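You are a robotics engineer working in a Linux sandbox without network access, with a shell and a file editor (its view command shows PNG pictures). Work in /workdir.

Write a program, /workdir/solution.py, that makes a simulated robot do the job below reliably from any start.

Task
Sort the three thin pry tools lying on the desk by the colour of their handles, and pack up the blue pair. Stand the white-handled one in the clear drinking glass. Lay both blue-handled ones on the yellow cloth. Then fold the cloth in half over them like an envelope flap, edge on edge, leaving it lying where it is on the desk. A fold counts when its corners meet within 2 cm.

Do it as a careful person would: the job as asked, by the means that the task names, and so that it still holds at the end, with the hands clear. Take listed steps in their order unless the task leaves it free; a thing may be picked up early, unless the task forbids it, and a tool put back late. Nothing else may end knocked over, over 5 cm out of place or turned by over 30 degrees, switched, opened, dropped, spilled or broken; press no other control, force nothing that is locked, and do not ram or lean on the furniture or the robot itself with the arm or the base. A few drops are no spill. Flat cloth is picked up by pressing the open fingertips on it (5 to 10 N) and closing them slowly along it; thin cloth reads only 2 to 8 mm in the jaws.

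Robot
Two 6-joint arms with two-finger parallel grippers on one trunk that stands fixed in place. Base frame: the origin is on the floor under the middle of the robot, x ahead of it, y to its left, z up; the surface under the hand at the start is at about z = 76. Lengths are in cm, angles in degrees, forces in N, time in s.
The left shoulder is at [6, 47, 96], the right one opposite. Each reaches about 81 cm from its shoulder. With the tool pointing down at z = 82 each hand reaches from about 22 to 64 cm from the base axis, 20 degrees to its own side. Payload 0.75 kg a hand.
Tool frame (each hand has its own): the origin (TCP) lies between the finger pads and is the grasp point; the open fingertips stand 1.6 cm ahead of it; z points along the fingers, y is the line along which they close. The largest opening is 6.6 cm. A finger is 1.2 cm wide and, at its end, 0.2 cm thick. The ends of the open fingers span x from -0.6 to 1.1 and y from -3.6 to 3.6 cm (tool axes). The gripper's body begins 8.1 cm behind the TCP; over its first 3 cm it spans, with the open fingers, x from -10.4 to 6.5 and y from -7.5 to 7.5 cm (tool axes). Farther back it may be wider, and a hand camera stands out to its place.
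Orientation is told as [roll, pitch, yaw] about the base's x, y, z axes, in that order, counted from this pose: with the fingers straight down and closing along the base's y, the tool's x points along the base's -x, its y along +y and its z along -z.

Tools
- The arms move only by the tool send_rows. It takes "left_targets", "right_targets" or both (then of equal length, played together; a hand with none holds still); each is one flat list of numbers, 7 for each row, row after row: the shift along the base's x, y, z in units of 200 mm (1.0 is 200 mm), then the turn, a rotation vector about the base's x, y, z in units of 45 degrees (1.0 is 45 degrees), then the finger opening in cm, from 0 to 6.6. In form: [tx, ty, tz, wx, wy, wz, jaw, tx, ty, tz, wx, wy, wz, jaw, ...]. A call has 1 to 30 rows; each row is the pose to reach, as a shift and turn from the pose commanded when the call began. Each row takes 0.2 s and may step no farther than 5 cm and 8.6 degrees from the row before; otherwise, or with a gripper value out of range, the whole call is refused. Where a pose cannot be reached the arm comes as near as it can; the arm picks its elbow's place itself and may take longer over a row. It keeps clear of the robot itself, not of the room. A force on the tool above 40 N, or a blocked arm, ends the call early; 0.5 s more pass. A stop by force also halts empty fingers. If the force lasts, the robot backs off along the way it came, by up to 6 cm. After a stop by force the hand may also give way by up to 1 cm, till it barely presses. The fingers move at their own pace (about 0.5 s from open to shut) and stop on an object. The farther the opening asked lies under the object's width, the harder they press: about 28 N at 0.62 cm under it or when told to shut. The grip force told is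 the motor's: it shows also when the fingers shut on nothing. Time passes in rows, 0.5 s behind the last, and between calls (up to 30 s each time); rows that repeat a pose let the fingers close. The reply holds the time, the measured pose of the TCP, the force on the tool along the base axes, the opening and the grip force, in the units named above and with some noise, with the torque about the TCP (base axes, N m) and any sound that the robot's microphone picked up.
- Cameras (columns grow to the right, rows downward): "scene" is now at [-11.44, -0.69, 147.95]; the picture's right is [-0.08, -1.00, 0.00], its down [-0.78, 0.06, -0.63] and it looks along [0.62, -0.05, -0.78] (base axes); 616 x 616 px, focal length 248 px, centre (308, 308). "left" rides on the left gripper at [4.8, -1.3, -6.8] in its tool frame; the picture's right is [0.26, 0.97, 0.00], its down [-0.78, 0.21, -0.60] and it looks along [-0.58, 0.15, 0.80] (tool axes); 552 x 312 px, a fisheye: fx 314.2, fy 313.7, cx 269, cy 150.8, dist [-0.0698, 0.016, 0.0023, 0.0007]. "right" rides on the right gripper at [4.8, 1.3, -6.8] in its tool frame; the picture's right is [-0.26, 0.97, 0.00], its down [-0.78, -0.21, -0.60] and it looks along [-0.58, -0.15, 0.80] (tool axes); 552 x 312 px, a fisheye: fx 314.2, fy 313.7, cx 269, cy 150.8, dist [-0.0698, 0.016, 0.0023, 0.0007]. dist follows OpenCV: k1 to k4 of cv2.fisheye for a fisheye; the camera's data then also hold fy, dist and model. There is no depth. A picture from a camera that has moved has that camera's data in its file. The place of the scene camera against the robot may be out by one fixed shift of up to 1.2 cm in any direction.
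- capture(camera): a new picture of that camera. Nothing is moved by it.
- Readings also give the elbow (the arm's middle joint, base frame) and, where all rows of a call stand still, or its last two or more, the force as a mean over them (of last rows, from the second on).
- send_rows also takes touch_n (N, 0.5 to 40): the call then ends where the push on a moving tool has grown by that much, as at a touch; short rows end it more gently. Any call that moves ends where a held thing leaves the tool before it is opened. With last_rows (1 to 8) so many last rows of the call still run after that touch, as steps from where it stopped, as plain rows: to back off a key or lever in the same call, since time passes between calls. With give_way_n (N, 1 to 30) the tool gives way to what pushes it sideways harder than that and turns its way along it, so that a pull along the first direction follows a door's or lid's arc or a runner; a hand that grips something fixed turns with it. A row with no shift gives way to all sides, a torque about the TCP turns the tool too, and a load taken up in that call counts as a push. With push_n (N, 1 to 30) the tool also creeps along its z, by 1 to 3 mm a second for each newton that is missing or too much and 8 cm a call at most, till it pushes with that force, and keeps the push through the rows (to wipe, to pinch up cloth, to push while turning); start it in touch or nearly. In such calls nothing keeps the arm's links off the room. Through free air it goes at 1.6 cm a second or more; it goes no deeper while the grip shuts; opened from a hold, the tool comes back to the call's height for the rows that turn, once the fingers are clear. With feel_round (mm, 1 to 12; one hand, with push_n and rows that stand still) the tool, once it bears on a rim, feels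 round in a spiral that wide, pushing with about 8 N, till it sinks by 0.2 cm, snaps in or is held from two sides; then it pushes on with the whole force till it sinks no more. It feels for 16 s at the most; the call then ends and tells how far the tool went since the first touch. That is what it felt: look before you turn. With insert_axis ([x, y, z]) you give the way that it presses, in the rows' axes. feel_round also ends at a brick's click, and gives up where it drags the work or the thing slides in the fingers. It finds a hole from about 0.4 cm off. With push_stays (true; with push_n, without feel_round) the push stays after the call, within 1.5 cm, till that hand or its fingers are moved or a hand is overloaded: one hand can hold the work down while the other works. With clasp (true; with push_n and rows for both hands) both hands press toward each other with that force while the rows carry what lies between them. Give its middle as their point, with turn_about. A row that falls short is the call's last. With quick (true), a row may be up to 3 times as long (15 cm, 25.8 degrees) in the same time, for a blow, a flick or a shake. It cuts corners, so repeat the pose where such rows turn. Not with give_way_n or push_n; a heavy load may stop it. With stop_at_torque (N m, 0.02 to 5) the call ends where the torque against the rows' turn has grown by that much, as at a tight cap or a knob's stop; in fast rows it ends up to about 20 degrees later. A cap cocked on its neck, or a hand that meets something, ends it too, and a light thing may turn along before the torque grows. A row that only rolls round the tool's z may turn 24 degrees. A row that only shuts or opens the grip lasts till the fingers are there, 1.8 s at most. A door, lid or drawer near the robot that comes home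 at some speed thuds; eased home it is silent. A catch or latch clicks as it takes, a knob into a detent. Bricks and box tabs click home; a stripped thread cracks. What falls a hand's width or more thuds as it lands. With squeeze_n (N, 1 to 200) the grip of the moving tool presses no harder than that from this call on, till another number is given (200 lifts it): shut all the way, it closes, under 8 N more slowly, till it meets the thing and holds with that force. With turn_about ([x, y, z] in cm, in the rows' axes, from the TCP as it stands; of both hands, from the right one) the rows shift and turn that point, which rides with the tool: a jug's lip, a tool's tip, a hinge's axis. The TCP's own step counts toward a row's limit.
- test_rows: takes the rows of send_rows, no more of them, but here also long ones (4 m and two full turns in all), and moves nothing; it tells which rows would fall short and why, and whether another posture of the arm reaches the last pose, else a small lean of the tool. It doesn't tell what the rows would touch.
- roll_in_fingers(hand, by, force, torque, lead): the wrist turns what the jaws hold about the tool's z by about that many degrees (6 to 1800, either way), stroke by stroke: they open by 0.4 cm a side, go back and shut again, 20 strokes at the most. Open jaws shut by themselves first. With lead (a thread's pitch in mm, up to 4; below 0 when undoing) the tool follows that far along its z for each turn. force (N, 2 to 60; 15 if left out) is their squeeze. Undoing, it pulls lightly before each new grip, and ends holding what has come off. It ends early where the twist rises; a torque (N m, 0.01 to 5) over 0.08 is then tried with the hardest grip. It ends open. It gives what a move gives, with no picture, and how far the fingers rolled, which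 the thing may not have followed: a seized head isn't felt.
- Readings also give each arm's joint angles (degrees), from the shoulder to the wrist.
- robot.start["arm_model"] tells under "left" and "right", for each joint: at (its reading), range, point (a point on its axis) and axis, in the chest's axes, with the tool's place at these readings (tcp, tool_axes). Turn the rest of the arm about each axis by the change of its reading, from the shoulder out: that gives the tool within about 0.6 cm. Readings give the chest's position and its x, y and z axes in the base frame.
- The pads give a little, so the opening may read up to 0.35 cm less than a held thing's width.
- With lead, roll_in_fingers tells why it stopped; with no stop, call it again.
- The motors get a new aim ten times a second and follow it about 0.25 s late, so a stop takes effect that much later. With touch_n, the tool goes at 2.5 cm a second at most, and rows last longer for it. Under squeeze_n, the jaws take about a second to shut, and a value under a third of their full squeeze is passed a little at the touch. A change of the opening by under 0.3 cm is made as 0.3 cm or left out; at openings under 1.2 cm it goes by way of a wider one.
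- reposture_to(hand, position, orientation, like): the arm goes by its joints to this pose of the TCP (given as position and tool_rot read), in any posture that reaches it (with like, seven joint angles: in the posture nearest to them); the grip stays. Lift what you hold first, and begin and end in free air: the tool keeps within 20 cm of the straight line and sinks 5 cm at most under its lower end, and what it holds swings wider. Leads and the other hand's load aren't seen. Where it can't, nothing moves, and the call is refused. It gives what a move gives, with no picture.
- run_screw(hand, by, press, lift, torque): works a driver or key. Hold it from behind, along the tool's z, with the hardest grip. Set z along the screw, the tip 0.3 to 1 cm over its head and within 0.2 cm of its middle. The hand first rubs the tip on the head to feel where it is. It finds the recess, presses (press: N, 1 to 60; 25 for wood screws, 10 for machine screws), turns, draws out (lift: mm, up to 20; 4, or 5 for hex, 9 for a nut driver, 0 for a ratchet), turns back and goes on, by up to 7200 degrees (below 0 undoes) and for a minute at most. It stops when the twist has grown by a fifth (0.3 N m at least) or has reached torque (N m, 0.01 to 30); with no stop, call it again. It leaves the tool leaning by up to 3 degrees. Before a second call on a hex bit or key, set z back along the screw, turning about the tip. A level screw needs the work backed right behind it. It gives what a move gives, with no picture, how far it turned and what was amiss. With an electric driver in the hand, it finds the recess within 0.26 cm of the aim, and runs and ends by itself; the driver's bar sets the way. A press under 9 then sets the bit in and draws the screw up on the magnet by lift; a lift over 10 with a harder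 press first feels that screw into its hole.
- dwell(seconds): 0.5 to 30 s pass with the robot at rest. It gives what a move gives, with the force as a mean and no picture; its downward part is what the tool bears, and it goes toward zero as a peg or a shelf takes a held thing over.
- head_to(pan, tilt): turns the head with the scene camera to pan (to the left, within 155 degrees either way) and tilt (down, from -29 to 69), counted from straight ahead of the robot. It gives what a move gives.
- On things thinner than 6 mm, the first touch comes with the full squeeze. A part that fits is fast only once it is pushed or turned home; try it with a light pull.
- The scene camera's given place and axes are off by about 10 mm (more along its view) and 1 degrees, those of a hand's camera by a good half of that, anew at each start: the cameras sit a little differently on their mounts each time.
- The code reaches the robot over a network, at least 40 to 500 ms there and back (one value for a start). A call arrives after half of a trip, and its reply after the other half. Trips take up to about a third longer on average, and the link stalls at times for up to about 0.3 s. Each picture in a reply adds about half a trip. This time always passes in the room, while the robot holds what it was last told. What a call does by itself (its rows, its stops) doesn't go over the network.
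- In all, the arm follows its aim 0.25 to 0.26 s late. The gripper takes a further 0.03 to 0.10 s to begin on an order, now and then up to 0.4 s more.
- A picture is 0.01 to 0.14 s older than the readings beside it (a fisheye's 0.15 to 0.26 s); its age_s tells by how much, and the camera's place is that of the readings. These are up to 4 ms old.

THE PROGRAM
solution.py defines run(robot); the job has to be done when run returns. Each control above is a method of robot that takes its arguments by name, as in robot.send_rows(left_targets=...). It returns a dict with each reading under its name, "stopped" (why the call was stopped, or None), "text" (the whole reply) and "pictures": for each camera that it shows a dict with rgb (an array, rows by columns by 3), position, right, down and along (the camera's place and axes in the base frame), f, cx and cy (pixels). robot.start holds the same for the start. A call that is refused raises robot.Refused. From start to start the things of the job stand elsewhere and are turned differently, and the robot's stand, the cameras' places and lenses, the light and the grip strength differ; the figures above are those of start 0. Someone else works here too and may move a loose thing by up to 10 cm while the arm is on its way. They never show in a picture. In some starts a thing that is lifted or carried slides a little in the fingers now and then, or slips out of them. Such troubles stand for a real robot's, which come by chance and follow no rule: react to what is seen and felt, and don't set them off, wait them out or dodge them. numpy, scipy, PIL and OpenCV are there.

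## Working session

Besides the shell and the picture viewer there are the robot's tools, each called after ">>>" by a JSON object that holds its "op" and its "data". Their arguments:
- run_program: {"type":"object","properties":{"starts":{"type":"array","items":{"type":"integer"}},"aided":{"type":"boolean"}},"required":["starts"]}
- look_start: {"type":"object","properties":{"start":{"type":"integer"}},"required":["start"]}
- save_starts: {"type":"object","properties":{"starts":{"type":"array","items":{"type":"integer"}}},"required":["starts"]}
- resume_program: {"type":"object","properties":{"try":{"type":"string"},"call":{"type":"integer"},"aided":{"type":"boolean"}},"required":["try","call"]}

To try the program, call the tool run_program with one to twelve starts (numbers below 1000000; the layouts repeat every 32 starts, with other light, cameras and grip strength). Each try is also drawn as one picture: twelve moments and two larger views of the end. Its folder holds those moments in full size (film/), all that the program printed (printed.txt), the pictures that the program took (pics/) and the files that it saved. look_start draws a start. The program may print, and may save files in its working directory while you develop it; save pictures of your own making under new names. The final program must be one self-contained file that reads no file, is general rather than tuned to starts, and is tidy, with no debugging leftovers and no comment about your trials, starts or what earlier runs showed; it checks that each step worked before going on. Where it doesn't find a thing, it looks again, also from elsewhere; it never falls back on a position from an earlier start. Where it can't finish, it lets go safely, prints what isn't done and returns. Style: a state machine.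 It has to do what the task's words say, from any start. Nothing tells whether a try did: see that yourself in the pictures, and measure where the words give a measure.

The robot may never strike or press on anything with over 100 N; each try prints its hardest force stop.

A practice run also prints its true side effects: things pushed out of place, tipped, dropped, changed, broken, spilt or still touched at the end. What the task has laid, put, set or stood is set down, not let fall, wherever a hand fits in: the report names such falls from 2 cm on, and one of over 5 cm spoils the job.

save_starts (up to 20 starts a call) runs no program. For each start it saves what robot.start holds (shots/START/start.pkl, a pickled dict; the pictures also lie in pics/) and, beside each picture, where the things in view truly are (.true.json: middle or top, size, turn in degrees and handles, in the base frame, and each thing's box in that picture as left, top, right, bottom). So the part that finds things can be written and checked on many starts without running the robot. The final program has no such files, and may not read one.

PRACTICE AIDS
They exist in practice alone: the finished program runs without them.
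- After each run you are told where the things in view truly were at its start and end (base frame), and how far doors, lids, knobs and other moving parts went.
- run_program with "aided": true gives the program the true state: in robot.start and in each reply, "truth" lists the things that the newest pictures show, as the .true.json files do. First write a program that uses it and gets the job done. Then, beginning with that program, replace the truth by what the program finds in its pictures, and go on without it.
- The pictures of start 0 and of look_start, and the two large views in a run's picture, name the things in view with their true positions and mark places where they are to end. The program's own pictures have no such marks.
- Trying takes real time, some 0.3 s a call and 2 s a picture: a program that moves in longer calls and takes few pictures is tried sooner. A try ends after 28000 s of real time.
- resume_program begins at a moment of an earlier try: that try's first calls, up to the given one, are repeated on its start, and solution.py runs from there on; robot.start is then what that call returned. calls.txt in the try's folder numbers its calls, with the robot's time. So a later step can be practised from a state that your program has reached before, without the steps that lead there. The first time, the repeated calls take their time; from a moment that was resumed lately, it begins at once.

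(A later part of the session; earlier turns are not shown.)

>>> {"op": "run_program", "data": {"starts": [1440,1441,1442,1443,1444,1445,1446,1447,1448,1449,1450,1452], "aided": true}}

```text
start 1440: the program ran to its end; ended at 483 s after 352 calls; force stops 0; side effects: none; picture: runs/078_start1440/film.png
truly, at the start (base frame, cm): pry tool middle [30.3, 24.0, 76.4], turned -90.0 degrees; beaker top [47.5, 18.4, 77.2], turned -120.0 degrees; pry tool middle [30.3, 19.0, 76.4], turned -90.0 degrees; microfibre cloth middle [40.3, -7.3, 76.3], its own corners [[23.8, 9.7, 76.3], [23.5, -22.7, 76.4], [55.8, -23.5, 76.5], [56.0, 8.7, 76.7]], 100% lying open; pry tool middle [30.3, 14.0, 76.4], turned -90.0 degrees; right desk area top [40.2, -7.2, 76.0], turned -90.0 degrees; rinsing glass middle [47.5, 18.4, 80.6], turned -120.0 degrees; coin button middle [67.9, 27.0, 87.5], slid to -0.0 (shut 0.0, open 0.3); joystick middle [66.9, 14.8, 89.3], turned to -0.0 degrees (shut 0.0, open -12.0); screen link lead middle [78.6, 31.4, 98.8]; circuit board middle [65.9, 39.8, 76.9], turned -38.0 degrees; nippers handle middle [60.3, 46.7, 76.7], turned to -0.0 degrees (shut 0.0, open 14.0); blue nippers middle [63.2, 45.8, 76.7], turned -129.0 degrees; start button middle [64.6, 7.4, 81.1], slid to -0.0 (shut 0.0, open 0.3); video plug middle [69.1, 42.5, 76.8], turned -38.0 degrees; board power plug middle [70.2, 40.9, 76.7], turned -38.0 degrees
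truly, at the end (base frame, cm): pry tool middle [47.8, 19.5, 82.6], turned 128.0 degrees; beaker top [47.5, 18.4, 77.2], turned -120.0 degrees; pry tool middle [33.1, -5.0, 76.8], turned 159.0 degrees; microfibre cloth middle [39.5, -6.8, 76.3], its own corners [[23.2, 10.2, 76.3], [23.0, -21.5, 76.4], [54.9, -23.4, 76.5], [55.4, 8.8, 76.8]], 100% lying open; pry tool middle [32.0, -5.8, 77.1], turned -177.0 degrees; right desk area top [40.2, -7.2, 76.0], turned -90.0 degrees; rinsing glass middle [47.5, 18.4, 80.6], turned -120.0 degrees; joystick middle [66.9, 14.8, 89.3], turned to -0.0 degrees (shut 0.0, open -12.0); start button middle [64.6, 7.4, 81.1], slid to -0.0 (shut 0.0, open 0.3); coin button middle [67.9, 27.0, 87.5], slid to -0.0 (shut 0.0, open 0.3); arcade control panel middle [72.1, 8.9, 85.3], turned to -0.0 degrees (shut 0.0, open 75.0); b button middle [72.7, 3.9, 85.8], slid to -0.0 (shut 0.0, open 0.3); y button middle [75.7, 5.8, 87.4], slid to -0.0 (shut 0.0, open 0.3); task lamp switch middle [54.6, -26.2, 78.8], slid to 0.0 (shut 0.0, open 0.7); arcade cabinet middle [75.9, 10.3, 95.9], turned -60.0 degrees; a button middle [74.9, 0.8, 86.0], slid to -0.0 (shut 0.0, open 0.3)
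truly, parts that move: coin button slides from 0 (shut) to 3 (open) mm: -0 at the start, -0 to -0 on the way, -0 at the end; joystick turns from 0 (shut) to -12 (open) degrees: -0 at the start, -0 to -0 on the way, -0 at the end; nippers handle turns from 0 (shut) to 14 (open) degrees: -0 at the start, -0 to -0 on the way, -0 at the end; start button slides from 0 (shut) to 3 (open) mm: -0 at the start, -0 to -0 on the way, -0 at the end; select button slides from 0 (shut) to 3 (open) mm: -0 at the start, -0 to -0 on the way, -0 at the end; b button slides from 0 (shut) to 3 (open) mm: -0 at the start, -0 to -0 on the way, -0 at the end; a button slides from 0 (shut) to 3 (open) mm: -0 at the start, -0 to -0 on the way, -0 at the end; wall lamp button slides from 0 (shut) to 3 (open) mm: -0 at the start, -0 to -0 on the way, -0 at the end

start 1441: the program ran to its end; ended at 365 s after 305 calls; force stops 0; side effects: cloth is still touched; picture: runs/078_start1441/film.png
truly, at the start (base frame, cm): pry tool middle [30.3, 24.0, 76.4], turned -90.0 degrees; beaker top [46.5, 26.8, 77.2], turned 30.0 degrees; pry tool middle [30.3, 19.0, 76.4], turned -90.0 degrees; microfibre cloth middle [40.3, -7.3, 76.3], its own corners [[23.8, 9.7, 76.3], [23.5, -22.7, 76.4], [55.8, -23.5, 76.5], [56.0, 8.7, 76.7]], 100% lying open; pry tool middle [30.3, 14.0, 76.4], turned -90.0 degrees; right desk area top [40.2, -7.2, 76.0], turned -90.0 degrees; rinsing glass middle [46.5, 26.8, 80.6], turned 30.0 degrees; coin button middle [67.9, 27.0, 87.5], slid to -0.0 (shut 0.0, open 0.3); joystick middle [66.9, 14.8, 89.3], turned to -0.0 degrees (shut 0.0, open -12.0); nippers handle middle [60.3, 46.7, 76.7], turned to -0.0 degrees (shut 0.0, open 14.0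); start button middle [64.6, 7.4, 81.1], slid to -0.0 (shut 0.0, open 0.3); blue nippers middle [63.2, 45.8, 76.7], turned -129.0 degrees; select button middle [67.5, 2.4, 81.1], slid to -0.0 (shut 0.0, open 0.3); circuit board middle [65.9, 39.8, 76.9], turned -38.0 degrees; screen link lead middle [78.6, 31.4, 98.8]; b button middle [72.7, 3.9, 85.8], slid to -0.0 (shut 0.0, open 0.3)
truly, at the end (base frame, cm): pry tool middle [47.0, 28.0, 82.6], turned -168.0 degrees; pry tool middle [32.5, -3.9, 76.8], turned -166.0 degrees; microfibre cloth middle [34.2, -3.9, 77.0], its own corners [[21.6, 8.9, 76.3], [27.0, -22.6, 76.5], [44.4, -13.5, 76.9], [24.4, 8.2, 78.7]], 55% lying open; pry tool middle [30.0, -6.1, 76.8], turned -170.0 degrees; right desk area top [40.2, -7.2, 76.0], turned -90.0 degrees; task lamp switch middle [54.6, -26.2, 78.8], slid to 0.0 (shut 0.0, open 0.7); select button middle [67.5, 2.4, 81.1], slid to -0.0 (shut 0.0, open 0.3); start button middle [64.6, 7.4, 81.1], slid to -0.0 (shut 0.0, open 0.3); usb extension cable middle [73.3, -17.7, 76.9], turned 149.0 degrees; rinsing glass middle [46.5, 26.8, 80.6], turned 30.0 degrees; b button middle [72.7, 3.9, 85.8], slid to -0.0 (shut 0.0, open 0.3); r button middle [76.2, -2.8, 85.6], slid to -0.0 (shut 0.0, open 0.3); a button middle [74.9, 0.8, 86.0], slid to -0.0 (shut 0.0, open 0.3); arcade control panel middle [72.1, 8.9, 85.3], turned to -0.0 degrees (shut 0.0, open 75.0); joystick middle [66.9, 14.8, 89.3], turned to -0.0 degrees (shut 0.0, open -12.0); y button middle [75.7, 5.8, 87.4], slid to -0.0 (shut 0.0, open 0.3)
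truly, parts that move: coin button slides from 0 (shut) to 3 (open) mm: -0 at the start, -0 to -0 on the way, -0 at the end; joystick turns from 0 (shut) to -12 (open) degrees: -0 at the start, -0 to -0 on the way, -0 at the end; nippers handle turns from 0 (shut) to 14 (open) degrees: -0 at the start, -0 to -0 on the way, -0 at the end; start button slides from 0 (shut) to 3 (open) mm: -0 at the start, -0 to -0 on the way, -0 at the end; select button slides from 0 (shut) to 3 (open) mm: -0 at the start, -0 to -0 on the way, -0 at the end; b button slides from 0 (shut) to 3 (open) mm: -0 at the start, -0 to -0 on the way, -0 at the end; arcade control panel turns from 0 (shut) to 75 (open) degrees: -0 at the start, -0 to -0 on the way, -0 at the end; a button slides from 0 (shut) to 3 (open) mm: -0 at the start, -0 to -0 on the way, -0 at the end

start 1442: the program ran to its end; ended at 339 s after 295 calls; force stops 0; side effects: cloth is still touched; picture: runs/078_start1442/film.png
truly, at the start (base frame, cm): pry tool middle [30.3, 24.0, 76.4], turned -90.0 degrees; beaker top [45.8, 24.4, 77.2], turned -28.0 degrees; pry tool middle [30.3, 19.0, 76.4], turned -90.0 degrees; microfibre cloth middle [40.3, -7.3, 76.3], its own corners [[23.8, 9.7, 76.3], [23.5, -22.7, 76.4], [55.8, -23.5, 76.5], [56.0, 8.8, 76.7]], 100% lying open; pry tool middle [30.3, 14.0, 76.4], turned -90.0 degrees; right desk area top [40.2, -7.2, 76.0], turned -90.0 degrees; rinsing glass middle [45.8, 24.4, 80.6], turned -28.0 degrees; coin button middle [67.9, 27.0, 87.5], slid to -0.0 (shut 0.0, open 0.3); joystick middle [66.9, 14.8, 89.3], turned to -0.0 degrees (shut 0.0, open -12.0); nippers handle middle [60.3, 46.7, 76.7], turned to -0.0 degrees (shut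 0.0, open 14.0); blue nippers middle [63.2, 45.8, 76.7], turned -129.0 degrees; circuit board middle [65.9, 39.8, 76.9], turned -38.0 degrees; screen link lead middle [78.6, 31.4, 98.8]; video plug middle [69.1, 42.5, 76.8], turned -38.0 degrees; board power plug middle [70.2, 41.0, 76.7], turned -38.0 degrees; barrel plug middle [71.9, 36.7, 76.7], turned -139.0 degrees
truly, at the end (base frame, cm): pry tool middle [46.4, 25.5, 82.6], turned -171.0 degrees; beaker top [45.8, 24.4, 77.2], turned -28.0 degrees; microfibre cloth middle [33.3, -7.5, 76.8], its own corners [[25.0, 10.4, 76.3], [24.0, -22.0, 76.4], [25.9, -21.0, 78.8], [26.1, 5.4, 76.9]], 51% lying open; right desk area top [40.2, -7.2, 76.0], turned -90.0 degrees; rinsing glass middle [45.8, 24.4, 80.6], turned -28.0 degrees; task lamp switch middle [54.6, -26.2, 78.8], slid to 0.0 (shut 0.0, open 0.7); start button middle [64.6, 7.4, 81.1], slid to -0.0 (shut 0.0, open 0.3); joystick middle [66.9, 14.8, 89.3], turned to -0.0 degrees (shut 0.0, open -12.0)
truly, parts that move: coin button slides from 0 (shut) to 3 (open) mm: -0 at the start, -0 to -0 on the way, -0 at the end; joystick turns from 0 (shut) to -12 (open) degrees: -0 at the start, -0 to -0 on the way, -0 at the end; nippers handle turns from 0 (shut) to 14 (open) degrees: -0 at the start, -0 to -0 on the way, -0 at the end; select button slides from 0 (shut) to 3 (open) mm: -0 at the start, -0 to -0 on the way, -0 at the end; b button slides from 0 (shut) to 3 (open) mm: -0 at the start, -0 to -0 on the way, -0 at the end; a button slides from 0 (shut) to 3 (open) mm: -0 at the start, -0 to -0 on the way, -0 at the end; r button slides from 0 (shut) to 3 (open) mm: -0 at the start, -0 to -0 on the way, -0 at the end; arcade control panel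 turns from 0 (shut) to 75 (open) degrees: -0 at the start, -0 to -0 on the way, -0 at the end

start 1443: the program ran to its end; ended at 314 s after 299 calls; force stops 0; side effects: cloth is still touched; picture: runs/078_start1443/film.png
truly, at the start (base frame, cm): pry tool middle [30.3, 24.0, 76.4], turned -90.0 degrees; beaker top [42.7, 26.3, 77.2], turned -88.0 degrees; pry tool middle [30.3, 19.0, 76.4], turned -90.0 degrees; microfibre cloth middle [40.3, -7.3, 76.3], its own corners [[23.8, 9.7, 76.3], [23.5, -22.7, 76.4], [55.8, -23.5, 76.5], [56.0, 8.7, 76.7]], 100% lying open; pry tool middle [30.3, 14.0, 76.4], turned -90.0 degrees; right desk area top [40.2, -7.2, 76.0], turned -90.0 degrees; rinsing glass middle [42.7, 26.3, 80.6], turned -88.0 degrees; coin button middle [67.9, 27.0, 87.5], slid to -0.0 (shut 0.0, open 0.3); joystick middle [66.9, 14.8, 89.3], turned to -0.0 degrees (shut 0.0, open -12.0); nippers handle middle [60.3, 46.7, 76.7], turned to -0.0 degrees (shut 0.0, open 14.0); start button middle [64.6, 7.4, 81.1], slid to -0.0 (shut 0.0, open 0.3); blue nippers middle [63.2, 45.8, 76.7], turned -129.0 degrees; circuit board middle [65.9, 39.8, 76.9], turned -38.0 degrees; screen link lead middle [78.6, 31.4, 98.8]; select button middle [67.5, 2.4, 81.1], slid to -0.0 (shut 0.0, open 0.3); video plug middle [69.1, 42.5, 76.8], turned -38.0 degrees
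truly, at the end (base frame, cm): pry tool middle [42.0, 27.3, 82.6], turned 30.0 degrees; pry tool middle [34.2, -4.6, 76.8], turned 178.0 degrees; microfibre cloth middle [34.4, -8.9, 77.0], its own corners [[26.7, 10.3, 76.3], [22.1, -21.8, 76.4], [25.8, -22.3, 78.9], [35.9, 3.5, 76.8]], 55% lying open; pry tool middle [31.4, -5.4, 76.8], turned 177.0 degrees; right desk area top [40.2, -7.2, 76.0], turned -90.0 degrees; rinsing glass middle [42.7, 26.3, 80.6], turned -88.0 degrees; task lamp switch middle [54.6, -26.2, 78.8], slid to 0.0 (shut 0.0, open 0.7); joystick middle [66.9, 14.8, 89.3], turned to -0.0 degrees (shut 0.0, open -12.0); arcade control panel middle [72.1, 8.9, 85.3], turned to -0.0 degrees (shut 0.0, open 75.0); b button middle [72.7, 3.9, 85.8], slid to -0.0 (shut 0.0, open 0.3); a button middle [74.9, 0.8, 86.0], slid to -0.0 (shut 0.0, open 0.3); y button middle [75.7, 5.8, 87.4], slid to -0.0 (shut 0.0, open 0.3); x button middle [77.9, 2.7, 87.5], slid to -0.0 (shut 0.0, open 0.3); usb extension cable middle [73.3, -17.7, 76.9], turned 149.0 degrees
truly, parts that move: coin button slides from 0 (shut) to 3 (open) mm: -0 at the start, -0 to -0 on the way, -0 at the end; joystick turns from 0 (shut) to -12 (open) degrees: -0 at the start, -0 to -0 on the way, -0 at the end; nippers handle turns from 0 (shut) to 14 (open) degrees: -0 at the start, -0 to -0 on the way, -0 at the end; start button slides from 0 (shut) to 3 (open) mm: -0 at the start, -0 to -0 on the way, -0 at the end; select button slides from 0 (shut) to 3 (open) mm: -0 at the start, -0 to -0 on the way, -0 at the end; b button slides from 0 (shut) to 3 (open) mm: -0 at the start, -0 to -0 on the way, -0 at the end; arcade control panel turns from 0 (shut) to 75 (open) degrees: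 -0 at the start, -0 to -0 on the way, -0 at the end; a button slides from 0 (shut) to 3 (open) mm: -0 at the start, -0 to -0 on the way, -0 at the end

start 1444: the program ran to its end; ended at 430 s after 289 calls; force stops 0; side effects: cloth is still touched; picture: runs/078_start1444/film.png
truly, at the start (base frame, cm): pry tool middle [30.3, 24.0, 76.4], turned -90.0 degrees; beaker top [47.6, 23.1, 77.2], turned -37.0 degrees; pry tool middle [30.3, 19.0, 76.4], turned -90.0 degrees; microfibre cloth middle [40.3, -7.3, 76.3], its own corners [[23.8, 9.7, 76.3], [23.5, -22.7, 76.4], [55.8, -23.5, 76.5], [56.0, 8.8, 76.7]], 100% lying open; pry tool middle [30.3, 14.0, 76.4], turned -90.0 degrees; right desk area top [40.2, -7.2, 76.0], turned -90.0 degrees; rinsing glass middle [47.6, 23.1, 80.6], turned -37.0 degrees; coin button middle [67.9, 27.0, 87.5], slid to -0.0 (shut 0.0, open 0.3); joystick middle [66.9, 14.8, 89.3], turned to -0.0 degrees (shut 0.0, open -12.0); screen link lead middle [78.6, 31.4, 98.8]; circuit board middle [65.9, 39.8, 76.9], turned -38.0 degrees; nippers handle middle [60.3, 46.7, 76.7], turned to -0.0 degrees (shut 0.0, open 14.0); blue nippers middle [63.2, 45.8, 76.7], turned -129.0 degrees; start button middle [64.6, 7.4, 81.1], slid to -0.0 (shut 0.0, open 0.3); select button middle [67.5, 2.5, 81.1], slid to -0.0 (shut 0.0, open 0.3); arcade control panel middle [72.1, 8.9, 85.3], turned to -0.0 degrees (shut 0.0, open 75.0)
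truly, at the end (base frame, cm): pry tool middle [48.0, 24.2, 82.6], turned 148.0 degrees; pry tool middle [33.1, -4.5, 76.8], turned -174.0 degrees; microfibre cloth middle [33.9, -5.7, 77.0], its own corners [[23.3, 9.4, 76.3], [26.4, -22.8, 76.4], [37.5, -18.0, 76.8], [25.2, 8.3, 78.0]], 49% lying open; pry tool middle [29.8, -5.8, 76.8], turned -171.0 degrees; right desk area top [40.2, -7.2, 76.0], turned -90.0 degrees; task lamp switch middle [54.6, -26.2, 78.8], slid to 0.0 (shut 0.0, open 0.7); rinsing glass middle [47.6, 23.1, 80.6], turned -37.0 degrees; usb extension cable middle [73.3, -17.7, 76.9], turned 149.0 degrees; select button middle [67.5, 2.5, 81.1], slid to -0.0 (shut 0.0, open 0.3); start button middle [64.6, 7.4, 81.1], slid to -0.0 (shut 0.0, open 0.3); b button middle [72.7, 3.9, 85.8], slid to -0.0 (shut 0.0, open 0.3); r button middle [76.2, -2.8, 85.6], slid to -0.0 (shut 0.0, open 0.3); a button middle [74.9, 0.8, 86.0], slid to -0.0 (shut 0.0, open 0.3); arcade control panel middle [72.1, 8.9, 85.3], turned to -0.0 degrees (shut 0.0, open 75.0); joystick middle [66.9, 14.8, 89.3], turned to -0.0 degrees (shut 0.0, open -12.0); l button middle [79.1, -0.9, 87.2], slid to -0.0 (shut 0.0, open 0.3)
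truly, parts that move: coin button slides from 0 (shut) to 3 (open) mm: -0 at the start, -0 to -0 on the way, -0 at the end; joystick turns from 0 (shut) to -12 (open) degrees: -0 at the start, -0 to -0 on the way, -0 at the end; nippers handle turns from 0 (shut) to 14 (open) degrees: -0 at the start, -0 to -0 on the way, -0 at the end; start button slides from 0 (shut) to 3 (open) mm: -0 at the start, -0 to -0 on the way, -0 at the end; select button slides from 0 (shut) to 3 (open) mm: -0 at the start, -0 to -0 on the way, -0 at the end; arcade control panel turns from 0 (shut) to 75 (open) degrees: -0 at the start, -0 to -0 on the way, -0 at the end; b button slides from 0 (shut) to 3 (open) mm: -0 at the start, -0 to -0 on the way, -0 at the end; a button slides from 0 (shut) to 3 (open) mm: -0 at the start, -0 to -0 on the way, -0 at the end

start 1445: the program ran to its end; ended at 447 s after 312 calls; force stops 0; side effects: cloth is still touched; picture: runs/078_start1445/film.png
truly, at the start (base frame, cm): pry tool middle [30.3, 24.0, 76.4], turned -90.0 degrees; beaker top [45.7, 27.8, 77.2], turned -88.0 degrees; pry tool middle [30.3, 19.0, 76.4], turned -90.0 degrees; microfibre cloth middle [40.3, -7.3, 76.3], its own corners [[23.8, 9.7, 76.3], [23.5, -22.7, 76.4], [55.8, -23.5, 76.5], [56.0, 8.7, 76.7]], 100% lying open; pry tool middle [30.3, 14.0, 76.4], turned -90.0 degrees; right desk area top [40.2, -7.2, 76.0], turned -90.0 degrees; rinsing glass middle [45.7, 27.8, 80.6], turned -88.0 degrees; coin button middle [67.9, 27.0, 87.5], slid to -0.0 (shut 0.0, open 0.3); joystick middle [66.9, 14.8, 89.3], turned to -0.0 degrees (shut 0.0, open -12.0); task lamp switch middle [54.6, -26.2, 78.8], slid to 0.0 (shut 0.0, open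 0.7); start button middle [64.6, 7.4, 81.1], slid to -0.0 (shut 0.0, open 0.3); select button middle [67.5, 2.4, 81.1], slid to -0.0 (shut 0.0, open 0.3); nippers handle middle [60.3, 46.7, 76.7], turned to -0.0 degrees (shut 0.0, open 14.0); circuit board middle [65.9, 39.8, 76.9], turned -38.0 degrees; blue nippers middle [63.2, 45.8, 76.7], turned -129.0 degrees; b button middle [72.7, 3.9, 85.8], slid to -0.0 (shut 0.0, open 0.3)
truly, at the end (base frame, cm): pry tool middle [45.7, 28.9, 82.6], turned 148.0 degrees; pry tool middle [33.9, -3.2, 76.8], turned 175.0 degrees; microfibre cloth middle [34.3, -7.7, 76.9], its own corners [[25.2, 10.4, 76.3], [23.7, -22.0, 76.4], [26.0, -21.0, 79.0], [43.6, 3.1, 78.5]], 53% lying open; pry tool middle [30.9, -5.4, 76.8], turned 176.0 degrees; right desk area top [40.2, -7.2, 76.0], turned -90.0 degrees; start button middle [64.6, 7.4, 81.1], slid to -0.0 (shut 0.0, open 0.3); rinsing glass middle [45.7, 27.8, 80.6], turned -88.0 degrees; joystick middle [66.9, 14.8, 89.3], turned to -0.0 degrees (shut 0.0, open -12.0); arcade control panel middle [72.1, 8.9, 85.3], turned to -0.0 degrees (shut 0.0, open 75.0); task lamp switch middle [54.6, -26.2, 78.8], slid to 0.0 (shut 0.0, open 0.7); b button middle [72.7, 3.9, 85.8], slid to -0.0 (shut 0.0, open 0.3); a button middle [74.9, 0.8, 86.0], slid to -0.0 (shut 0.0, open 0.3); y button middle [75.7, 5.8, 87.4], slid to -0.0 (shut 0.0, open 0.3); r button middle [76.2, -2.8, 85.6], slid to -0.0 (shut 0.0, open 0.3); x button middle [77.9, 2.7, 87.5], slid to -0.0 (shut 0.0, open 0.3); l button middle [79.1, -0.9, 87.2], slid to -0.0 (shut 0.0, open 0.3)
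truly, parts that move: coin button slides from 0 (shut) to 3 (open) mm: -0 at the start, -0 to -0 on the way, -0 at the end; joystick turns from 0 (shut) to -12 (open) degrees: -0 at the start, -0 to -0 on the way, -0 at the end; task lamp switch slides from 0 (shut) to 7 (open) mm: 0 at the start, 0 to 0 on the way, 0 at the end; start button slides from 0 (shut) to 3 (open) mm: -0 at the start, -0 to -0 on the way, -0 at the end; select button slides from 0 (shut) to 3 (open) mm: -0 at the start, -0 to -0 on the way, -0 at the end; nippers handle turns from 0 (shut) to 14 (open) degrees: -0 at the start, -0 to -0 on the way, -0 at the end; b button slides from 0 (shut) to 3 (open) mm: -0 at the start, -0 to -0 on the way, -0 at the end; arcade control panel turns from 0 (shut) to 75 (open) degrees: -0 at the start, -0 to -0 on the way, -0 at the end

start 1446: the program ran to its end; ended at 398 s after 337 calls; force stops 0; side effects: cloth is still touched; picture: runs/078_start1446/film.png
truly, at the start (base frame, cm): pry tool middle [30.3, 24.0, 76.4], turned -90.0 degrees; beaker top [48.2, 25.9, 77.2], turned 95.0 degrees; pry tool middle [30.3, 19.0, 76.4], turned -90.0 degrees; microfibre cloth middle [40.3, -7.3, 76.3], its own corners [[23.8, 9.7, 76.3], [23.5, -22.7, 76.4], [55.8, -23.5, 76.5], [56.0, 8.8, 76.7]], 100% lying open; pry tool middle [30.3, 14.0, 76.4], turned -90.0 degrees; right desk area top [40.2, -7.2, 76.0], turned -90.0 degrees; rinsing glass middle [48.2, 25.9, 80.6], turned 95.0 degrees; coin button middle [67.9, 27.0, 87.5], slid to -0.0 (shut 0.0, open 0.3); joystick middle [66.9, 14.8, 89.3], turned to -0.0 degrees (shut 0.0, open -12.0); nippers handle middle [60.3, 46.7, 76.7], turned to -0.0 degrees (shut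 0.0, open 14.0); blue nippers middle [63.2, 45.8, 76.7], turned -129.0 degrees; circuit board middle [65.9, 39.8, 76.9], turned -38.0 degrees; screen link lead middle [78.6, 31.4, 98.8]; task lamp switch middle [54.6, -26.2, 78.8], slid to 0.0 (shut 0.0, open 0.7); video plug middle [69.1, 42.5, 76.8], turned -38.0 degrees; board power plug middle [70.2, 41.0, 76.7], turned -38.0 degrees
truly, at the end (base frame, cm): pry tool middle [48.5, 27.0, 82.6], turned 144.0 degrees; beaker top [48.2, 25.9, 77.2], turned 95.0 degrees; microfibre cloth middle [32.9, -5.6, 77.1], its own corners [[24.5, 10.5, 76.3], [24.1, -21.8, 76.4], [29.7, -18.1, 76.8], [26.6, 9.6, 79.3]], 50% lying open; right desk area top [40.2, -7.2, 76.0], turned -90.0 degrees; task lamp switch middle [54.6, -26.2, 78.8], slid to 0.0 (shut 0.0, open 0.7); rinsing glass middle [48.2, 25.9, 80.6], turned 95.0 degrees; start button middle [64.6, 7.4, 81.1], slid to -0.0 (shut 0.0, open 0.3); select button middle [67.5, 2.5, 81.1], slid to -0.0 (shut 0.0, open 0.3); joystick middle [66.9, 14.8, 89.3], turned to -0.0 degrees (shut 0.0, open -12.0); usb extension cable middle [73.3, -17.7, 76.9], turned 149.0 degrees
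truly, parts that move: coin button slides from 0 (shut) to 3 (open) mm: -0 at the start, -0 to -0 on the way, -0 at the end; joystick turns from 0 (shut) to -12 (open) degrees: -0 at the start, -0 to -0 on the way, -0 at the end; nippers handle turns from 0 (shut) to 14 (open) degrees: -0 at the start, -0 to -0 on the way, -0 at the end; task lamp switch slides from 0 (shut) to 7 (open) mm: 0 at the start, 0 to 0 on the way, 0 at the end; select button slides from 0 (shut) to 3 (open) mm: -0 at the start, -0 to -0 on the way, -0 at the end; start button slides from 0 (shut) to 3 (open) mm: -0 at the start, -0 to -0 on the way, -0 at the end; b button slides from 0 (shut) to 3 (open) mm: -0 at the start, -0 to -0 on the way, -0 at the end; a button slides from 0 (shut) to 3 (open) mm: -0 at the start, -0 to -0 on the way, -0 at the end

start 1447: the program ran to its end; ended at 382 s after 320 calls; force stops 0; side effects: cloth is still touched; picture: runs/078_start1447/film.png
truly, at the start (base frame, cm): pry tool middle [30.3, 24.0, 76.4], turned -90.0 degrees; beaker top [46.4, 25.4, 77.2], turned 50.0 degrees; pry tool middle [30.3, 19.0, 76.4], turned -90.0 degrees; microfibre cloth middle [40.3, -7.3, 76.3], its own corners [[23.8, 9.7, 76.3], [23.5, -22.7, 76.4], [55.8, -23.5, 76.5], [56.0, 8.8, 76.7]], 100% lying open; pry tool middle [30.3, 14.0, 76.4], turned -90.0 degrees; right desk area top [40.2, -7.2, 76.0], turned -90.0 degrees; rinsing glass middle [46.4, 25.4, 80.6], turned 50.0 degrees; coin button middle [67.9, 27.0, 87.5], slid to -0.0 (shut 0.0, open 0.3); joystick middle [66.9, 14.8, 89.3], turned to -0.0 degrees (shut 0.0, open -12.0); circuit board middle [65.9, 39.8, 76.9], turned -38.0 degrees; nippers handle middle [60.3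, 46.7, 76.7], turned to -0.0 degrees (shut 0.0, open 14.0); blue nippers middle [63.2, 45.8, 76.7], turned -129.0 degrees; screen link lead middle [78.6, 31.4, 98.8]; video plug middle [69.1, 42.5, 76.8], turned -38.0 degrees; board power plug middle [70.2, 41.0, 76.7], turned -38.0 degrees; barrel plug middle [71.9, 36.7, 76.7], turned -139.0 degrees
truly, at the end (base frame, cm): pry tool middle [46.7, 26.5, 82.6], turned -141.0 degrees; pry tool middle [33.5, -3.2, 76.8], turned -167.0 degrees; microfibre cloth middle [34.4, -4.6, 77.0], its own corners [[22.0, 8.6, 76.3], [27.1, -23.3, 76.4], [41.1, -16.3, 76.8], [24.9, 8.2, 79.4]], 54% lying open; pry tool middle [31.2, -5.7, 76.8], turned -164.0 degrees; right desk area top [40.2, -7.2, 76.0], turned -90.0 degrees; task lamp switch middle [54.6, -26.2, 78.8], slid to 0.0 (shut 0.0, open 0.7); rinsing glass middle [46.4, 25.4, 80.6], turned 51.0 degrees; select button middle [67.5, 2.5, 81.1], slid to -0.0 (shut 0.0, open 0.3); usb extension cable middle [73.3, -17.7, 76.9], turned 149.0 degrees; start button middle [64.6, 7.4, 81.1], slid to -0.0 (shut 0.0, open 0.3); b button middle [72.7, 3.9, 85.8], slid to -0.0 (shut 0.0, open 0.3); r button middle [76.2, -2.8, 85.6], slid to -0.0 (shut 0.0, open 0.3); a button middle [74.9, 0.8, 86.0], slid to -0.0 (shut 0.0, open 0.3); arcade control panel middle [72.1, 8.9, 85.3], turned to -0.0 degrees (shut 0.0, open 75.0); joystick middle [66.9, 14.8, 89.3], turned to -0.0 degrees (shut 0.0, open -12.0); y button middle [75.7, 5.8, 87.4], slid to -0.0 (shut 0.0, open 0.3)
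truly, parts that move: coin button slides from 0 (shut) to 3 (open) mm: -0 at the start, -0 to -0 on the way, -0 at the end; joystick turns from 0 (shut) to -12 (open) degrees: -0 at the start, -0 to -0 on the way, -0 at the end; nippers handle turns from 0 (shut) to 14 (open) degrees: -0 at the start, -0 to -0 on the way, -0 at the end; wall lamp button slides from 0 (shut) to 3 (open) mm: -0 at the start, -0 to -0 on the way, -0 at the end; start button slides from 0 (shut) to 3 (open) mm: -0 at the start, -0 to -0 on the way, -0 at the end; select button slides from 0 (shut) to 3 (open) mm: -0 at the start, -0 to -0 on the way, -0 at the end; b button slides from 0 (shut) to 3 (open) mm: -0 at the start, -0 to -0 on the way, -0 at the end; a button slides from 0 (shut) to 3 (open) mm: -0 at the start, -0 to -0 on the way, -0 at the end

start 1448: the program ran to its end; ended at 519 s after 454 calls; force stops 0; side effects: cloth is still touched; picture: runs/078_start1448/film.png
truly, at the start (base frame, cm): pry tool middle [30.3, 24.0, 76.4], turned -90.0 degrees; beaker top [45.3, 22.7, 77.2], turned -12.0 degrees; pry tool middle [30.3, 19.0, 76.4], turned -90.0 degrees; microfibre cloth middle [40.3, -7.3, 76.3], its own corners [[23.8, 9.7, 76.3], [23.5, -22.7, 76.4], [55.8, -23.5, 76.5], [56.0, 8.7, 76.7]], 100% lying open; pry tool middle [30.3, 14.0, 76.4], turned -90.0 degrees; right desk area top [40.2, -7.2, 76.0], turned -90.0 degrees; rinsing glass middle [45.3, 22.7, 80.6], turned -12.0 degrees; coin button middle [67.9, 27.0, 87.5], slid to -0.0 (shut 0.0, open 0.3); task lamp switch middle [54.6, -26.2, 78.8], slid to 0.0 (shut 0.0, open 0.7); joystick middle [66.9, 14.8, 89.3], turned to -0.0 degrees (shut 0.0, open -12.0); nippers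 handle middle [60.3, 46.7, 76.7], turned to -0.0 degrees (shut 0.0, open 14.0); screen link lead middle [78.6, 31.4, 98.8]; blue nippers middle [63.2, 45.8, 76.7], turned -129.0 degrees; circuit board middle [65.9, 39.8, 76.9], turned -38.0 degrees; select button middle [67.5, 2.4, 81.1], slid to -0.0 (shut 0.0, open 0.3); video plug middle [69.1, 42.5, 76.8], turned -38.0 degrees
truly, at the end (base frame, cm): pry tool middle [45.9, 23.7, 82.6], turned -84.0 degrees; microfibre cloth middle [33.4, -5.7, 77.0], its own corners [[24.5, 10.3, 76.3], [24.4, -21.9, 76.4], [33.7, -17.5, 76.8], [26.5, 9.5, 79.1]], 49% lying open; pry tool middle [30.2, -5.8, 76.8], turned 176.0 degrees; right desk area top [40.2, -7.2, 76.0], turned -90.0 degrees; task lamp switch middle [54.6, -26.2, 78.8], slid to 0.0 (shut 0.0, open 0.7); rinsing glass middle [45.3, 22.7, 80.6], turned -12.0 degrees; start button middle [64.6, 7.4, 81.1], slid to -0.0 (shut 0.0, open 0.3); select button middle [67.5, 2.4, 81.1], slid to -0.0 (shut 0.0, open 0.3); usb extension cable middle [73.3, -17.7, 76.9], turned 149.0 degrees; joystick middle [66.9, 14.8, 89.3], turned to -0.0 degrees (shut 0.0, open -12.0); b button middle [72.7, 3.9, 85.8], slid to -0.0 (shut 0.0, open 0.3); r button middle [76.2, -2.8, 85.6], slid to -0.0 (shut 0.0, open 0.3); a button middle [74.9, 0.8, 86.0], slid to -0.0 (shut 0.0, open 0.3)
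truly, parts that move: coin button slides from 0 (shut) to 3 (open) mm: -0 at the start, -0 to -0 on the way, -0 at the end; task lamp switch slides from 0 (shut) to 7 (open) mm: 0 at the start, 0 to 0 on the way, 0 at the end; joystick turns from 0 (shut) to -12 (open) degrees: -0 at the start, -0 to -0 on the way, -0 at the end; nippers handle turns from 0 (shut) to 14 (open) degrees: -0 at the start, -0 to -0 on the way, -0 at the end; select button slides from 0 (shut) to 3 (open) mm: -0 at the start, -0 to -0 on the way, -0 at the end; b button slides from 0 (shut) to 3 (open) mm: -0 at the start, -0 to -0 on the way, -0 at the end; arcade control panel turns from 0 (shut) to 75 (open) degrees: -0 at the start, -0 to -0 on the way, -0 at the end; monitor power button slides from 0 (shut) to 2 (open) mm: -0 at the start, -0 to -0 on the way, -0 at the end

start 1449: the program ran to its end; ended at 388 s after 312 calls; force stops 0; side effects: cloth is still touched; picture: runs/078_start1449/film.png
truly, at the start (base frame, cm): pry tool middle [30.3, 24.0, 76.4], turned -90.0 degrees; beaker top [48.1, 24.9, 77.2], turned -79.0 degrees; pry tool middle [30.3, 19.0, 76.4], turned -90.0 degrees; microfibre cloth middle [40.3, -7.3, 76.3], its own corners [[23.8, 9.7, 76.3], [23.5, -22.7, 76.4], [55.8, -23.5, 76.5], [56.0, 8.7, 76.7]], 100% lying open; pry tool middle [30.3, 14.0, 76.4], turned -90.0 degrees; right desk area top [40.2, -7.2, 76.0], turned -90.0 degrees; rinsing glass middle [48.1, 24.9, 80.6], turned -79.0 degrees; coin button middle [67.9, 27.0, 87.5], slid to -0.0 (shut 0.0, open 0.3); joystick middle [66.9, 14.8, 89.3], turned to -0.0 degrees (shut 0.0, open -12.0); circuit board middle [65.9, 39.8, 76.9], turned -38.0 degrees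; nippers handle middle [60.3, 46.7, 76.7], turned to -0.0 degrees (shut 0.0, open 14.0); blue nippers middle [63.2, 45.8, 76.7], turned -129.0 degrees; start button middle [64.6, 7.4, 81.1], slid to -0.0 (shut 0.0, open 0.3); screen link lead middle [78.6, 31.4, 98.8]; arcade control panel middle [72.1, 8.9, 85.3], turned to -0.0 degrees (shut 0.0, open 75.0); video plug middle [69.1, 42.5, 76.8], turned -38.0 degrees
truly, at the end (base frame, cm): pry tool middle [48.1, 26.2, 82.6], turned 149.0 degrees; beaker top [48.1, 24.9, 77.2], turned -79.0 degrees; pry tool middle [33.4, -5.3, 76.8], turned 173.0 degrees; microfibre cloth middle [34.4, -8.3, 76.9], its own corners [[25.8, 10.3, 76.3], [22.6, -21.9, 76.4], [24.7, -20.7, 78.6], [42.3, 4.3, 77.6]], 55% lying open; pry tool middle [30.3, -6.1, 76.8], turned 172.0 degrees; right desk area top [40.2, -7.2, 76.0], turned -90.0 degrees; rinsing glass middle [48.1, 24.9, 80.6], turned -79.0 degrees; select button middle [67.5, 2.4, 81.1], slid to -0.0 (shut 0.0, open 0.3); joystick middle [66.9, 14.8, 89.3], turned to -0.0 degrees (shut 0.0, open -12.0); arcade control panel middle [72.1, 8.9, 85.3], turned to -0.0 degrees (shut 0.0, open 75.0); b button middle [72.7, 3.9, 85.8], slid to -0.0 (shut 0.0, open 0.3); task lamp switch middle [54.6, -26.2, 78.8], slid to 0.0 (shut 0.0, open 0.7); a button middle [74.9, 0.8, 86.0], slid to -0.0 (shut 0.0, open 0.3); y button middle [75.7, 5.8, 87.4], slid to -0.0 (shut 0.0, open 0.3); r button middle [76.2, -2.8, 85.6], slid to -0.0 (shut 0.0, open 0.3); x button middle [77.9, 2.7, 87.5], slid to -0.0 (shut 0.0, open 0.3)
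truly, parts that move: coin button slides from 0 (shut) to 3 (open) mm: -0 at the start, -0 to -0 on the way, -0 at the end; joystick turns from 0 (shut) to -12 (open) degrees: -0 at the start, -0 to -0 on the way, -0 at the end; nippers handle turns from 0 (shut) to 14 (open) degrees: -0 at the start, -0 to -0 on the way, -0 at the end; start button slides from 0 (shut) to 3 (open) mm: -0 at the start, -0 to -0 on the way, -0 at the end; arcade control panel turns from 0 (shut) to 75 (open) degrees: -0 at the start, -0 to -0 on the way, -0 at the end; task lamp switch slides from 0 (shut) to 7 (open) mm: 0 at the start, 0 to 0 on the way, 0 at the end; wall lamp button slides from 0 (shut) to 3 (open) mm: -0 at the start, -0 to -0 on the way, -0 at the end; select button slides from 0 (shut) to 3 (open) mm: -0 at the start, -0 to -0 on the way, -0 at the end

start 1450: the program ran to its end; ended at 407 s after 341 calls; force stops 0; side effects: cloth is still touched; picture: runs/078_start1450/film.png
truly, at the start (base frame, cm): pry tool middle [30.3, 24.0, 76.4], turned -90.0 degrees; beaker top [45.4, 18.0, 77.2], turned -37.0 degrees; pry tool middle [30.3, 19.0, 76.4], turned -90.0 degrees; microfibre cloth middle [40.3, -7.3, 76.3], its own corners [[23.8, 9.7, 76.3], [23.5, -22.7, 76.4], [55.8, -23.5, 76.5], [56.0, 8.7, 76.7]], 100% lying open; pry tool middle [30.3, 14.0, 76.4], turned -90.0 degrees; right desk area top [40.2, -7.2, 76.0], turned -90.0 degrees; rinsing glass middle [45.4, 18.0, 80.6], turned -37.0 degrees; start button middle [64.6, 7.4, 81.1], slid to -0.0 (shut 0.0, open 0.3); select button middle [67.5, 2.4, 81.1], slid to -0.0 (shut 0.0, open 0.3); joystick middle [66.9, 14.8, 89.3], turned to -0.0 degrees (shut 0.0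, open -12.0); coin button middle [67.9, 27.0, 87.5], slid to -0.0 (shut 0.0, open 0.3); b button middle [72.7, 3.9, 85.8], slid to -0.0 (shut 0.0, open 0.3); arcade control panel middle [72.1, 8.9, 85.3], turned to -0.0 degrees (shut 0.0, open 75.0); a button middle [74.9, 0.8, 86.0], slid to -0.0 (shut 0.0, open 0.3); r button middle [76.2, -2.8, 85.6], slid to -0.0 (shut 0.0, open 0.3); y button middle [75.7, 5.8, 87.4], slid to -0.0 (shut 0.0, open 0.3)
truly, at the end (base frame, cm): pry tool middle [45.8, 19.0, 82.6], turned -12.0 degrees; pry tool middle [33.6, -4.8, 76.8], turned 171.0 degrees; microfibre cloth middle [34.4, -8.3, 76.9], its own corners [[26.3, 10.6, 76.3], [21.5, -20.6, 76.4], [24.0, -19.6, 78.1], [46.1, 0.8, 76.8]], 56% lying open; pry tool middle [30.7, -6.4, 76.8], turned 167.0 degrees; right desk area top [40.2, -7.2, 76.0], turned -90.0 degrees; rinsing glass middle [45.4, 18.0, 80.6], turned -37.0 degrees; joystick middle [66.9, 14.8, 89.3], turned to -0.0 degrees (shut 0.0, open -12.0); b button middle [72.7, 3.9, 85.8], slid to -0.0 (shut 0.0, open 0.3); arcade control panel middle [72.1, 8.9, 85.3], turned to -0.0 degrees (shut 0.0, open 75.0); task lamp switch middle [54.6, -26.2, 78.8], slid to 0.0 (shut 0.0, open 0.7); y button middle [75.7, 5.8, 87.4], slid to -0.0 (shut 0.0, open 0.3); r button middle [76.2, -2.8, 85.6], slid to -0.0 (shut 0.0, open 0.3); x button middle [77.9, 2.7, 87.5], slid to -0.0 (shut 0.0, open 0.3); usb extension cable middle [73.3, -17.7, 76.9], turned 149.0 degrees; l button middle [79.1, -0.9, 87.2], slid to -0.0 (shut 0.0, open 0.3); arcade cabinet middle [75.9, 10.3, 95.9], turned -60.0 degrees
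truly, parts that move: start button slides from 0 (shut) to 3 (open) mm: -0 at the start, -0 to -0 on the way, -0 at the end; select button slides from 0 (shut) to 3 (open) mm: -0 at the start, -0 to -0 on the way, -0 at the end; joystick turns from 0 (shut) to -12 (open) degrees: -0 at the start, -0 to -0 on the way, -0 at the end; coin button slides from 0 (shut) to 3 (open) mm: -0 at the start, -0 to -0 on the way, -0 at the end; b button slides from 0 (shut) to 3 (open) mm: -0 at the start, -0 to -0 on the way, -0 at the end; arcade control panel turns from 0 (shut) to 75 (open) degrees: -0 at the start, -0 to -0 on the way, -0 at the end; a button slides from 0 (shut) to 3 (open) mm: -0 at the start, -0 to -0 on the way, -0 at the end; r button slides from 0 (shut) to 3 (open) mm: -0 at the start, -0 to -0 on the way, -0 at the end

start 1452: the program ran to its end; ended at 393 s after 312 calls; force stops 0; side effects: cloth is still touched; picture: runs/078_start1452/film.png
truly, at the start (base frame, cm): pry tool middle [30.3, 24.0, 76.4], turned -90.0 degrees; beaker top [42.8, 23.3, 77.2], turned -176.0 degrees; pry tool middle [30.3, 19.0, 76.4], turned -90.0 degrees; microfibre cloth middle [40.3, -7.3, 76.3], its own corners [[23.8, 9.7, 76.3], [23.5, -22.7, 76.4], [55.8, -23.5, 76.5], [56.0, 8.8, 76.7]], 100% lying open; pry tool middle [30.3, 14.0, 76.4], turned -90.0 degrees; right desk area top [40.2, -7.2, 76.0], turned -90.0 degrees; rinsing glass middle [42.8, 23.3, 80.6], turned -176.0 degrees; joystick middle [66.9, 14.8, 89.3], turned to -0.0 degrees (shut 0.0, open -12.0); coin button middle [67.9, 27.0, 87.5], slid to -0.0 (shut 0.0, open 0.3); start button middle [64.6, 7.4, 81.1], slid to -0.0 (shut 0.0, open 0.3); select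 button middle [67.5, 2.5, 81.1], slid to -0.0 (shut 0.0, open 0.3); circuit board middle [65.9, 39.8, 76.9], turned -38.0 degrees; nippers handle middle [60.3, 46.7, 76.7], turned to -0.0 degrees (shut 0.0, open 14.0); blue nippers middle [63.2, 45.8, 76.7], turned -129.0 degrees; arcade control panel middle [72.1, 8.9, 85.3], turned to -0.0 degrees (shut 0.0, open 75.0); screen link lead middle [78.6, 31.4, 98.8]
truly, at the end (base frame, cm): pry tool middle [42.8, 24.5, 82.6], turned 87.0 degrees; beaker top [42.8, 23.3, 77.2], turned -176.0 degrees; microfibre cloth middle [33.3, -6.1, 77.0], its own corners [[24.3, 9.6, 76.3], [25.0, -22.7, 76.4], [28.5, -17.5, 76.8], [26.1, 8.6, 79.1]], 49% lying open; pry tool middle [30.6, -6.1, 76.8], turned 179.0 degrees; right desk area top [40.2, -7.2, 76.0], turned -90.0 degrees; rinsing glass middle [42.8, 23.3, 80.6], turned -176.0 degrees; task lamp switch middle [54.6, -26.2, 78.8], slid to 0.0 (shut 0.0, open 0.7); start button middle [64.6, 7.4, 81.1], slid to -0.0 (shut 0.0, open 0.3); select button middle [67.5, 2.5, 81.1], slid to -0.0 (shut 0.0, open 0.3); joystick middle [66.9, 14.8, 89.3], turned to -0.0 degrees (shut 0.0, open -12.0)
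truly, parts that move: joystick turns from 0 (shut) to -12 (open) degrees: -0 at the start, -0 to -0 on the way, -0 at the end; coin button slides from 0 (shut) to 3 (open) mm: -0 at the start, -0 to -0 on the way, -0 at the end; start button slides from 0 (shut) to 3 (open) mm: -0 at the start, -0 to -0 on the way, -0 at the end; select button slides from 0 (shut) to 3 (open) mm: -0 at the start, -0 to -0 on the way, -0 at the end; nippers handle turns from 0 (shut) to 14 (open) degrees: -0 at the start, -0 to -0 on the way, -0 at the end; arcade control panel turns from 0 (shut) to 75 (open) degrees: -0 at the start, -0 to -0 on the way, -0 at the end; b button slides from 0 (shut) to 3 (open) mm: -0 at the start, -0 to -0 on the way, -0 at the end; a button slides from 0 (shut) to 3 (open) mm: -0 at the start, -0 to -0 on the way, -0 at the end
```

```bash
cd /workdir; cp dev/solution_076.py solution.py; wc -l solution.py; ls runs | tail -15; echo; cat runs/078_start1440/printed.txt 2>/dev/null | tail -60; ls runs/078_start1440
```

```text
1309 solution.py
077_start2021
077_start2022
077_start2023
078_start1440
078_start1441
078_start1442
078_start1443
078_start1444
078_start1445
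078_start1446
078_start1447
078_start1448
078_start1449
078_start1450
078_start1452

calls.txt
cap_00_seecloth_scene.pkl
cap_01_seecloth_scene.pkl
cap_02_checkcamera_right.pkl
cap_03_checkcamera_left.pkl
cap_04_seecorner_left.pkl
cap_05_viewsround_left.pkl
cap_06_seeglass_left.pkl
cap_07_seeglass_left.pkl
cap_08_viewsround_left.pkl
cap_09_findtool_left.pkl
cap_10_pick_left.pkl
cap_11_pick_left.pkl
cap_12_seeglass_left.pkl
cap_13_steer_scene.pkl
cap_14_seeglass_left.pkl
cap_15_viewsround_left.pkl
cap_16_findtool_left.pkl
cap_17_pick_left.pkl
cap_18_pick_left.pkl
cap_19_layblue_left.pkl
cap_20_checkblue_left.pkl
cap_21_viewsround_left.pkl
cap_22_findtool_left.pkl
cap_23_pick_left.pkl
cap_24_pick_left.pkl
cap_25_layblue_left.pkl
cap_26_checkblue_left.pkl
cap_27_viewsround_left.pkl
cap_28_viewsround_left.pkl
cap_29_viewsround_left.pkl
cap_30_viewsround_left.pkl
cap_31_viewsround_left.pkl
cap_32_viewsround_left.pkl
cap_33_viewsround_left.pkl
cap_34_viewsround_left.pkl
cap_35_viewsround_left.pkl
cap_36_viewsround_left.pkl
cap_37_viewsround_left.pkl
cap_38_viewsround_left.pkl
cap_39_viewsround_left.pkl
cap_40_viewsround_left.pkl
cap_41_viewsround_left.pkl
cap_42_viewsround_left.pkl
cap_43_viewsround_left.pkl
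cap_44_viewsround_left.pkl
cap_45_viewsround_left.pkl
cap_46_viewsround_left.pkl
cap_47_viewsround_left.pkl
cap_48_viewsround_left.pkl
cap_49_viewsround_left.pkl
cap_50_viewsround_left.pkl
cap_51_viewsround_left.pkl
cap_52_viewsround_left.pkl
cap_53_viewsround_left.pkl
cap_54_viewsround_left.pkl
cap_55_viewsround_left.pkl
cap_56_viewsround_left.pkl
cap_57_viewsround_left.pkl
cap_58_viewsround_left.pkl
cap_59_viewsround_left.pkl
cap_60_viewsround_left.pkl
cap_61_viewsround_left.pkl
cap_62_viewsround_left.pkl
cap_63_viewsround_left.pkl
cap_64_viewsround_left.pkl
cap_65_viewsround_left.pkl
cap_66_viewsround_left.pkl
cap_67_viewsround_left.pkl
cap_68_viewsround_left.pkl
cap_69_viewsround_left.pkl
cap_70_viewsround_left.pkl
cap_71_viewsround_left.pkl
cap_72_viewsround_left.pkl
cap_73_viewsround_left.pkl
cap_74_viewsround_left.pkl
cap_75_viewsround_left.pkl
cap_76_viewsround_left.pkl
cap_77_viewsround_left.pkl
cap_78_viewsround_left.pkl
cap_79_viewsround_left.pkl
cap_80_viewsround_left.pkl
film
film.png
log.txt
pics
press.txt
printed.txt
solution.py
```

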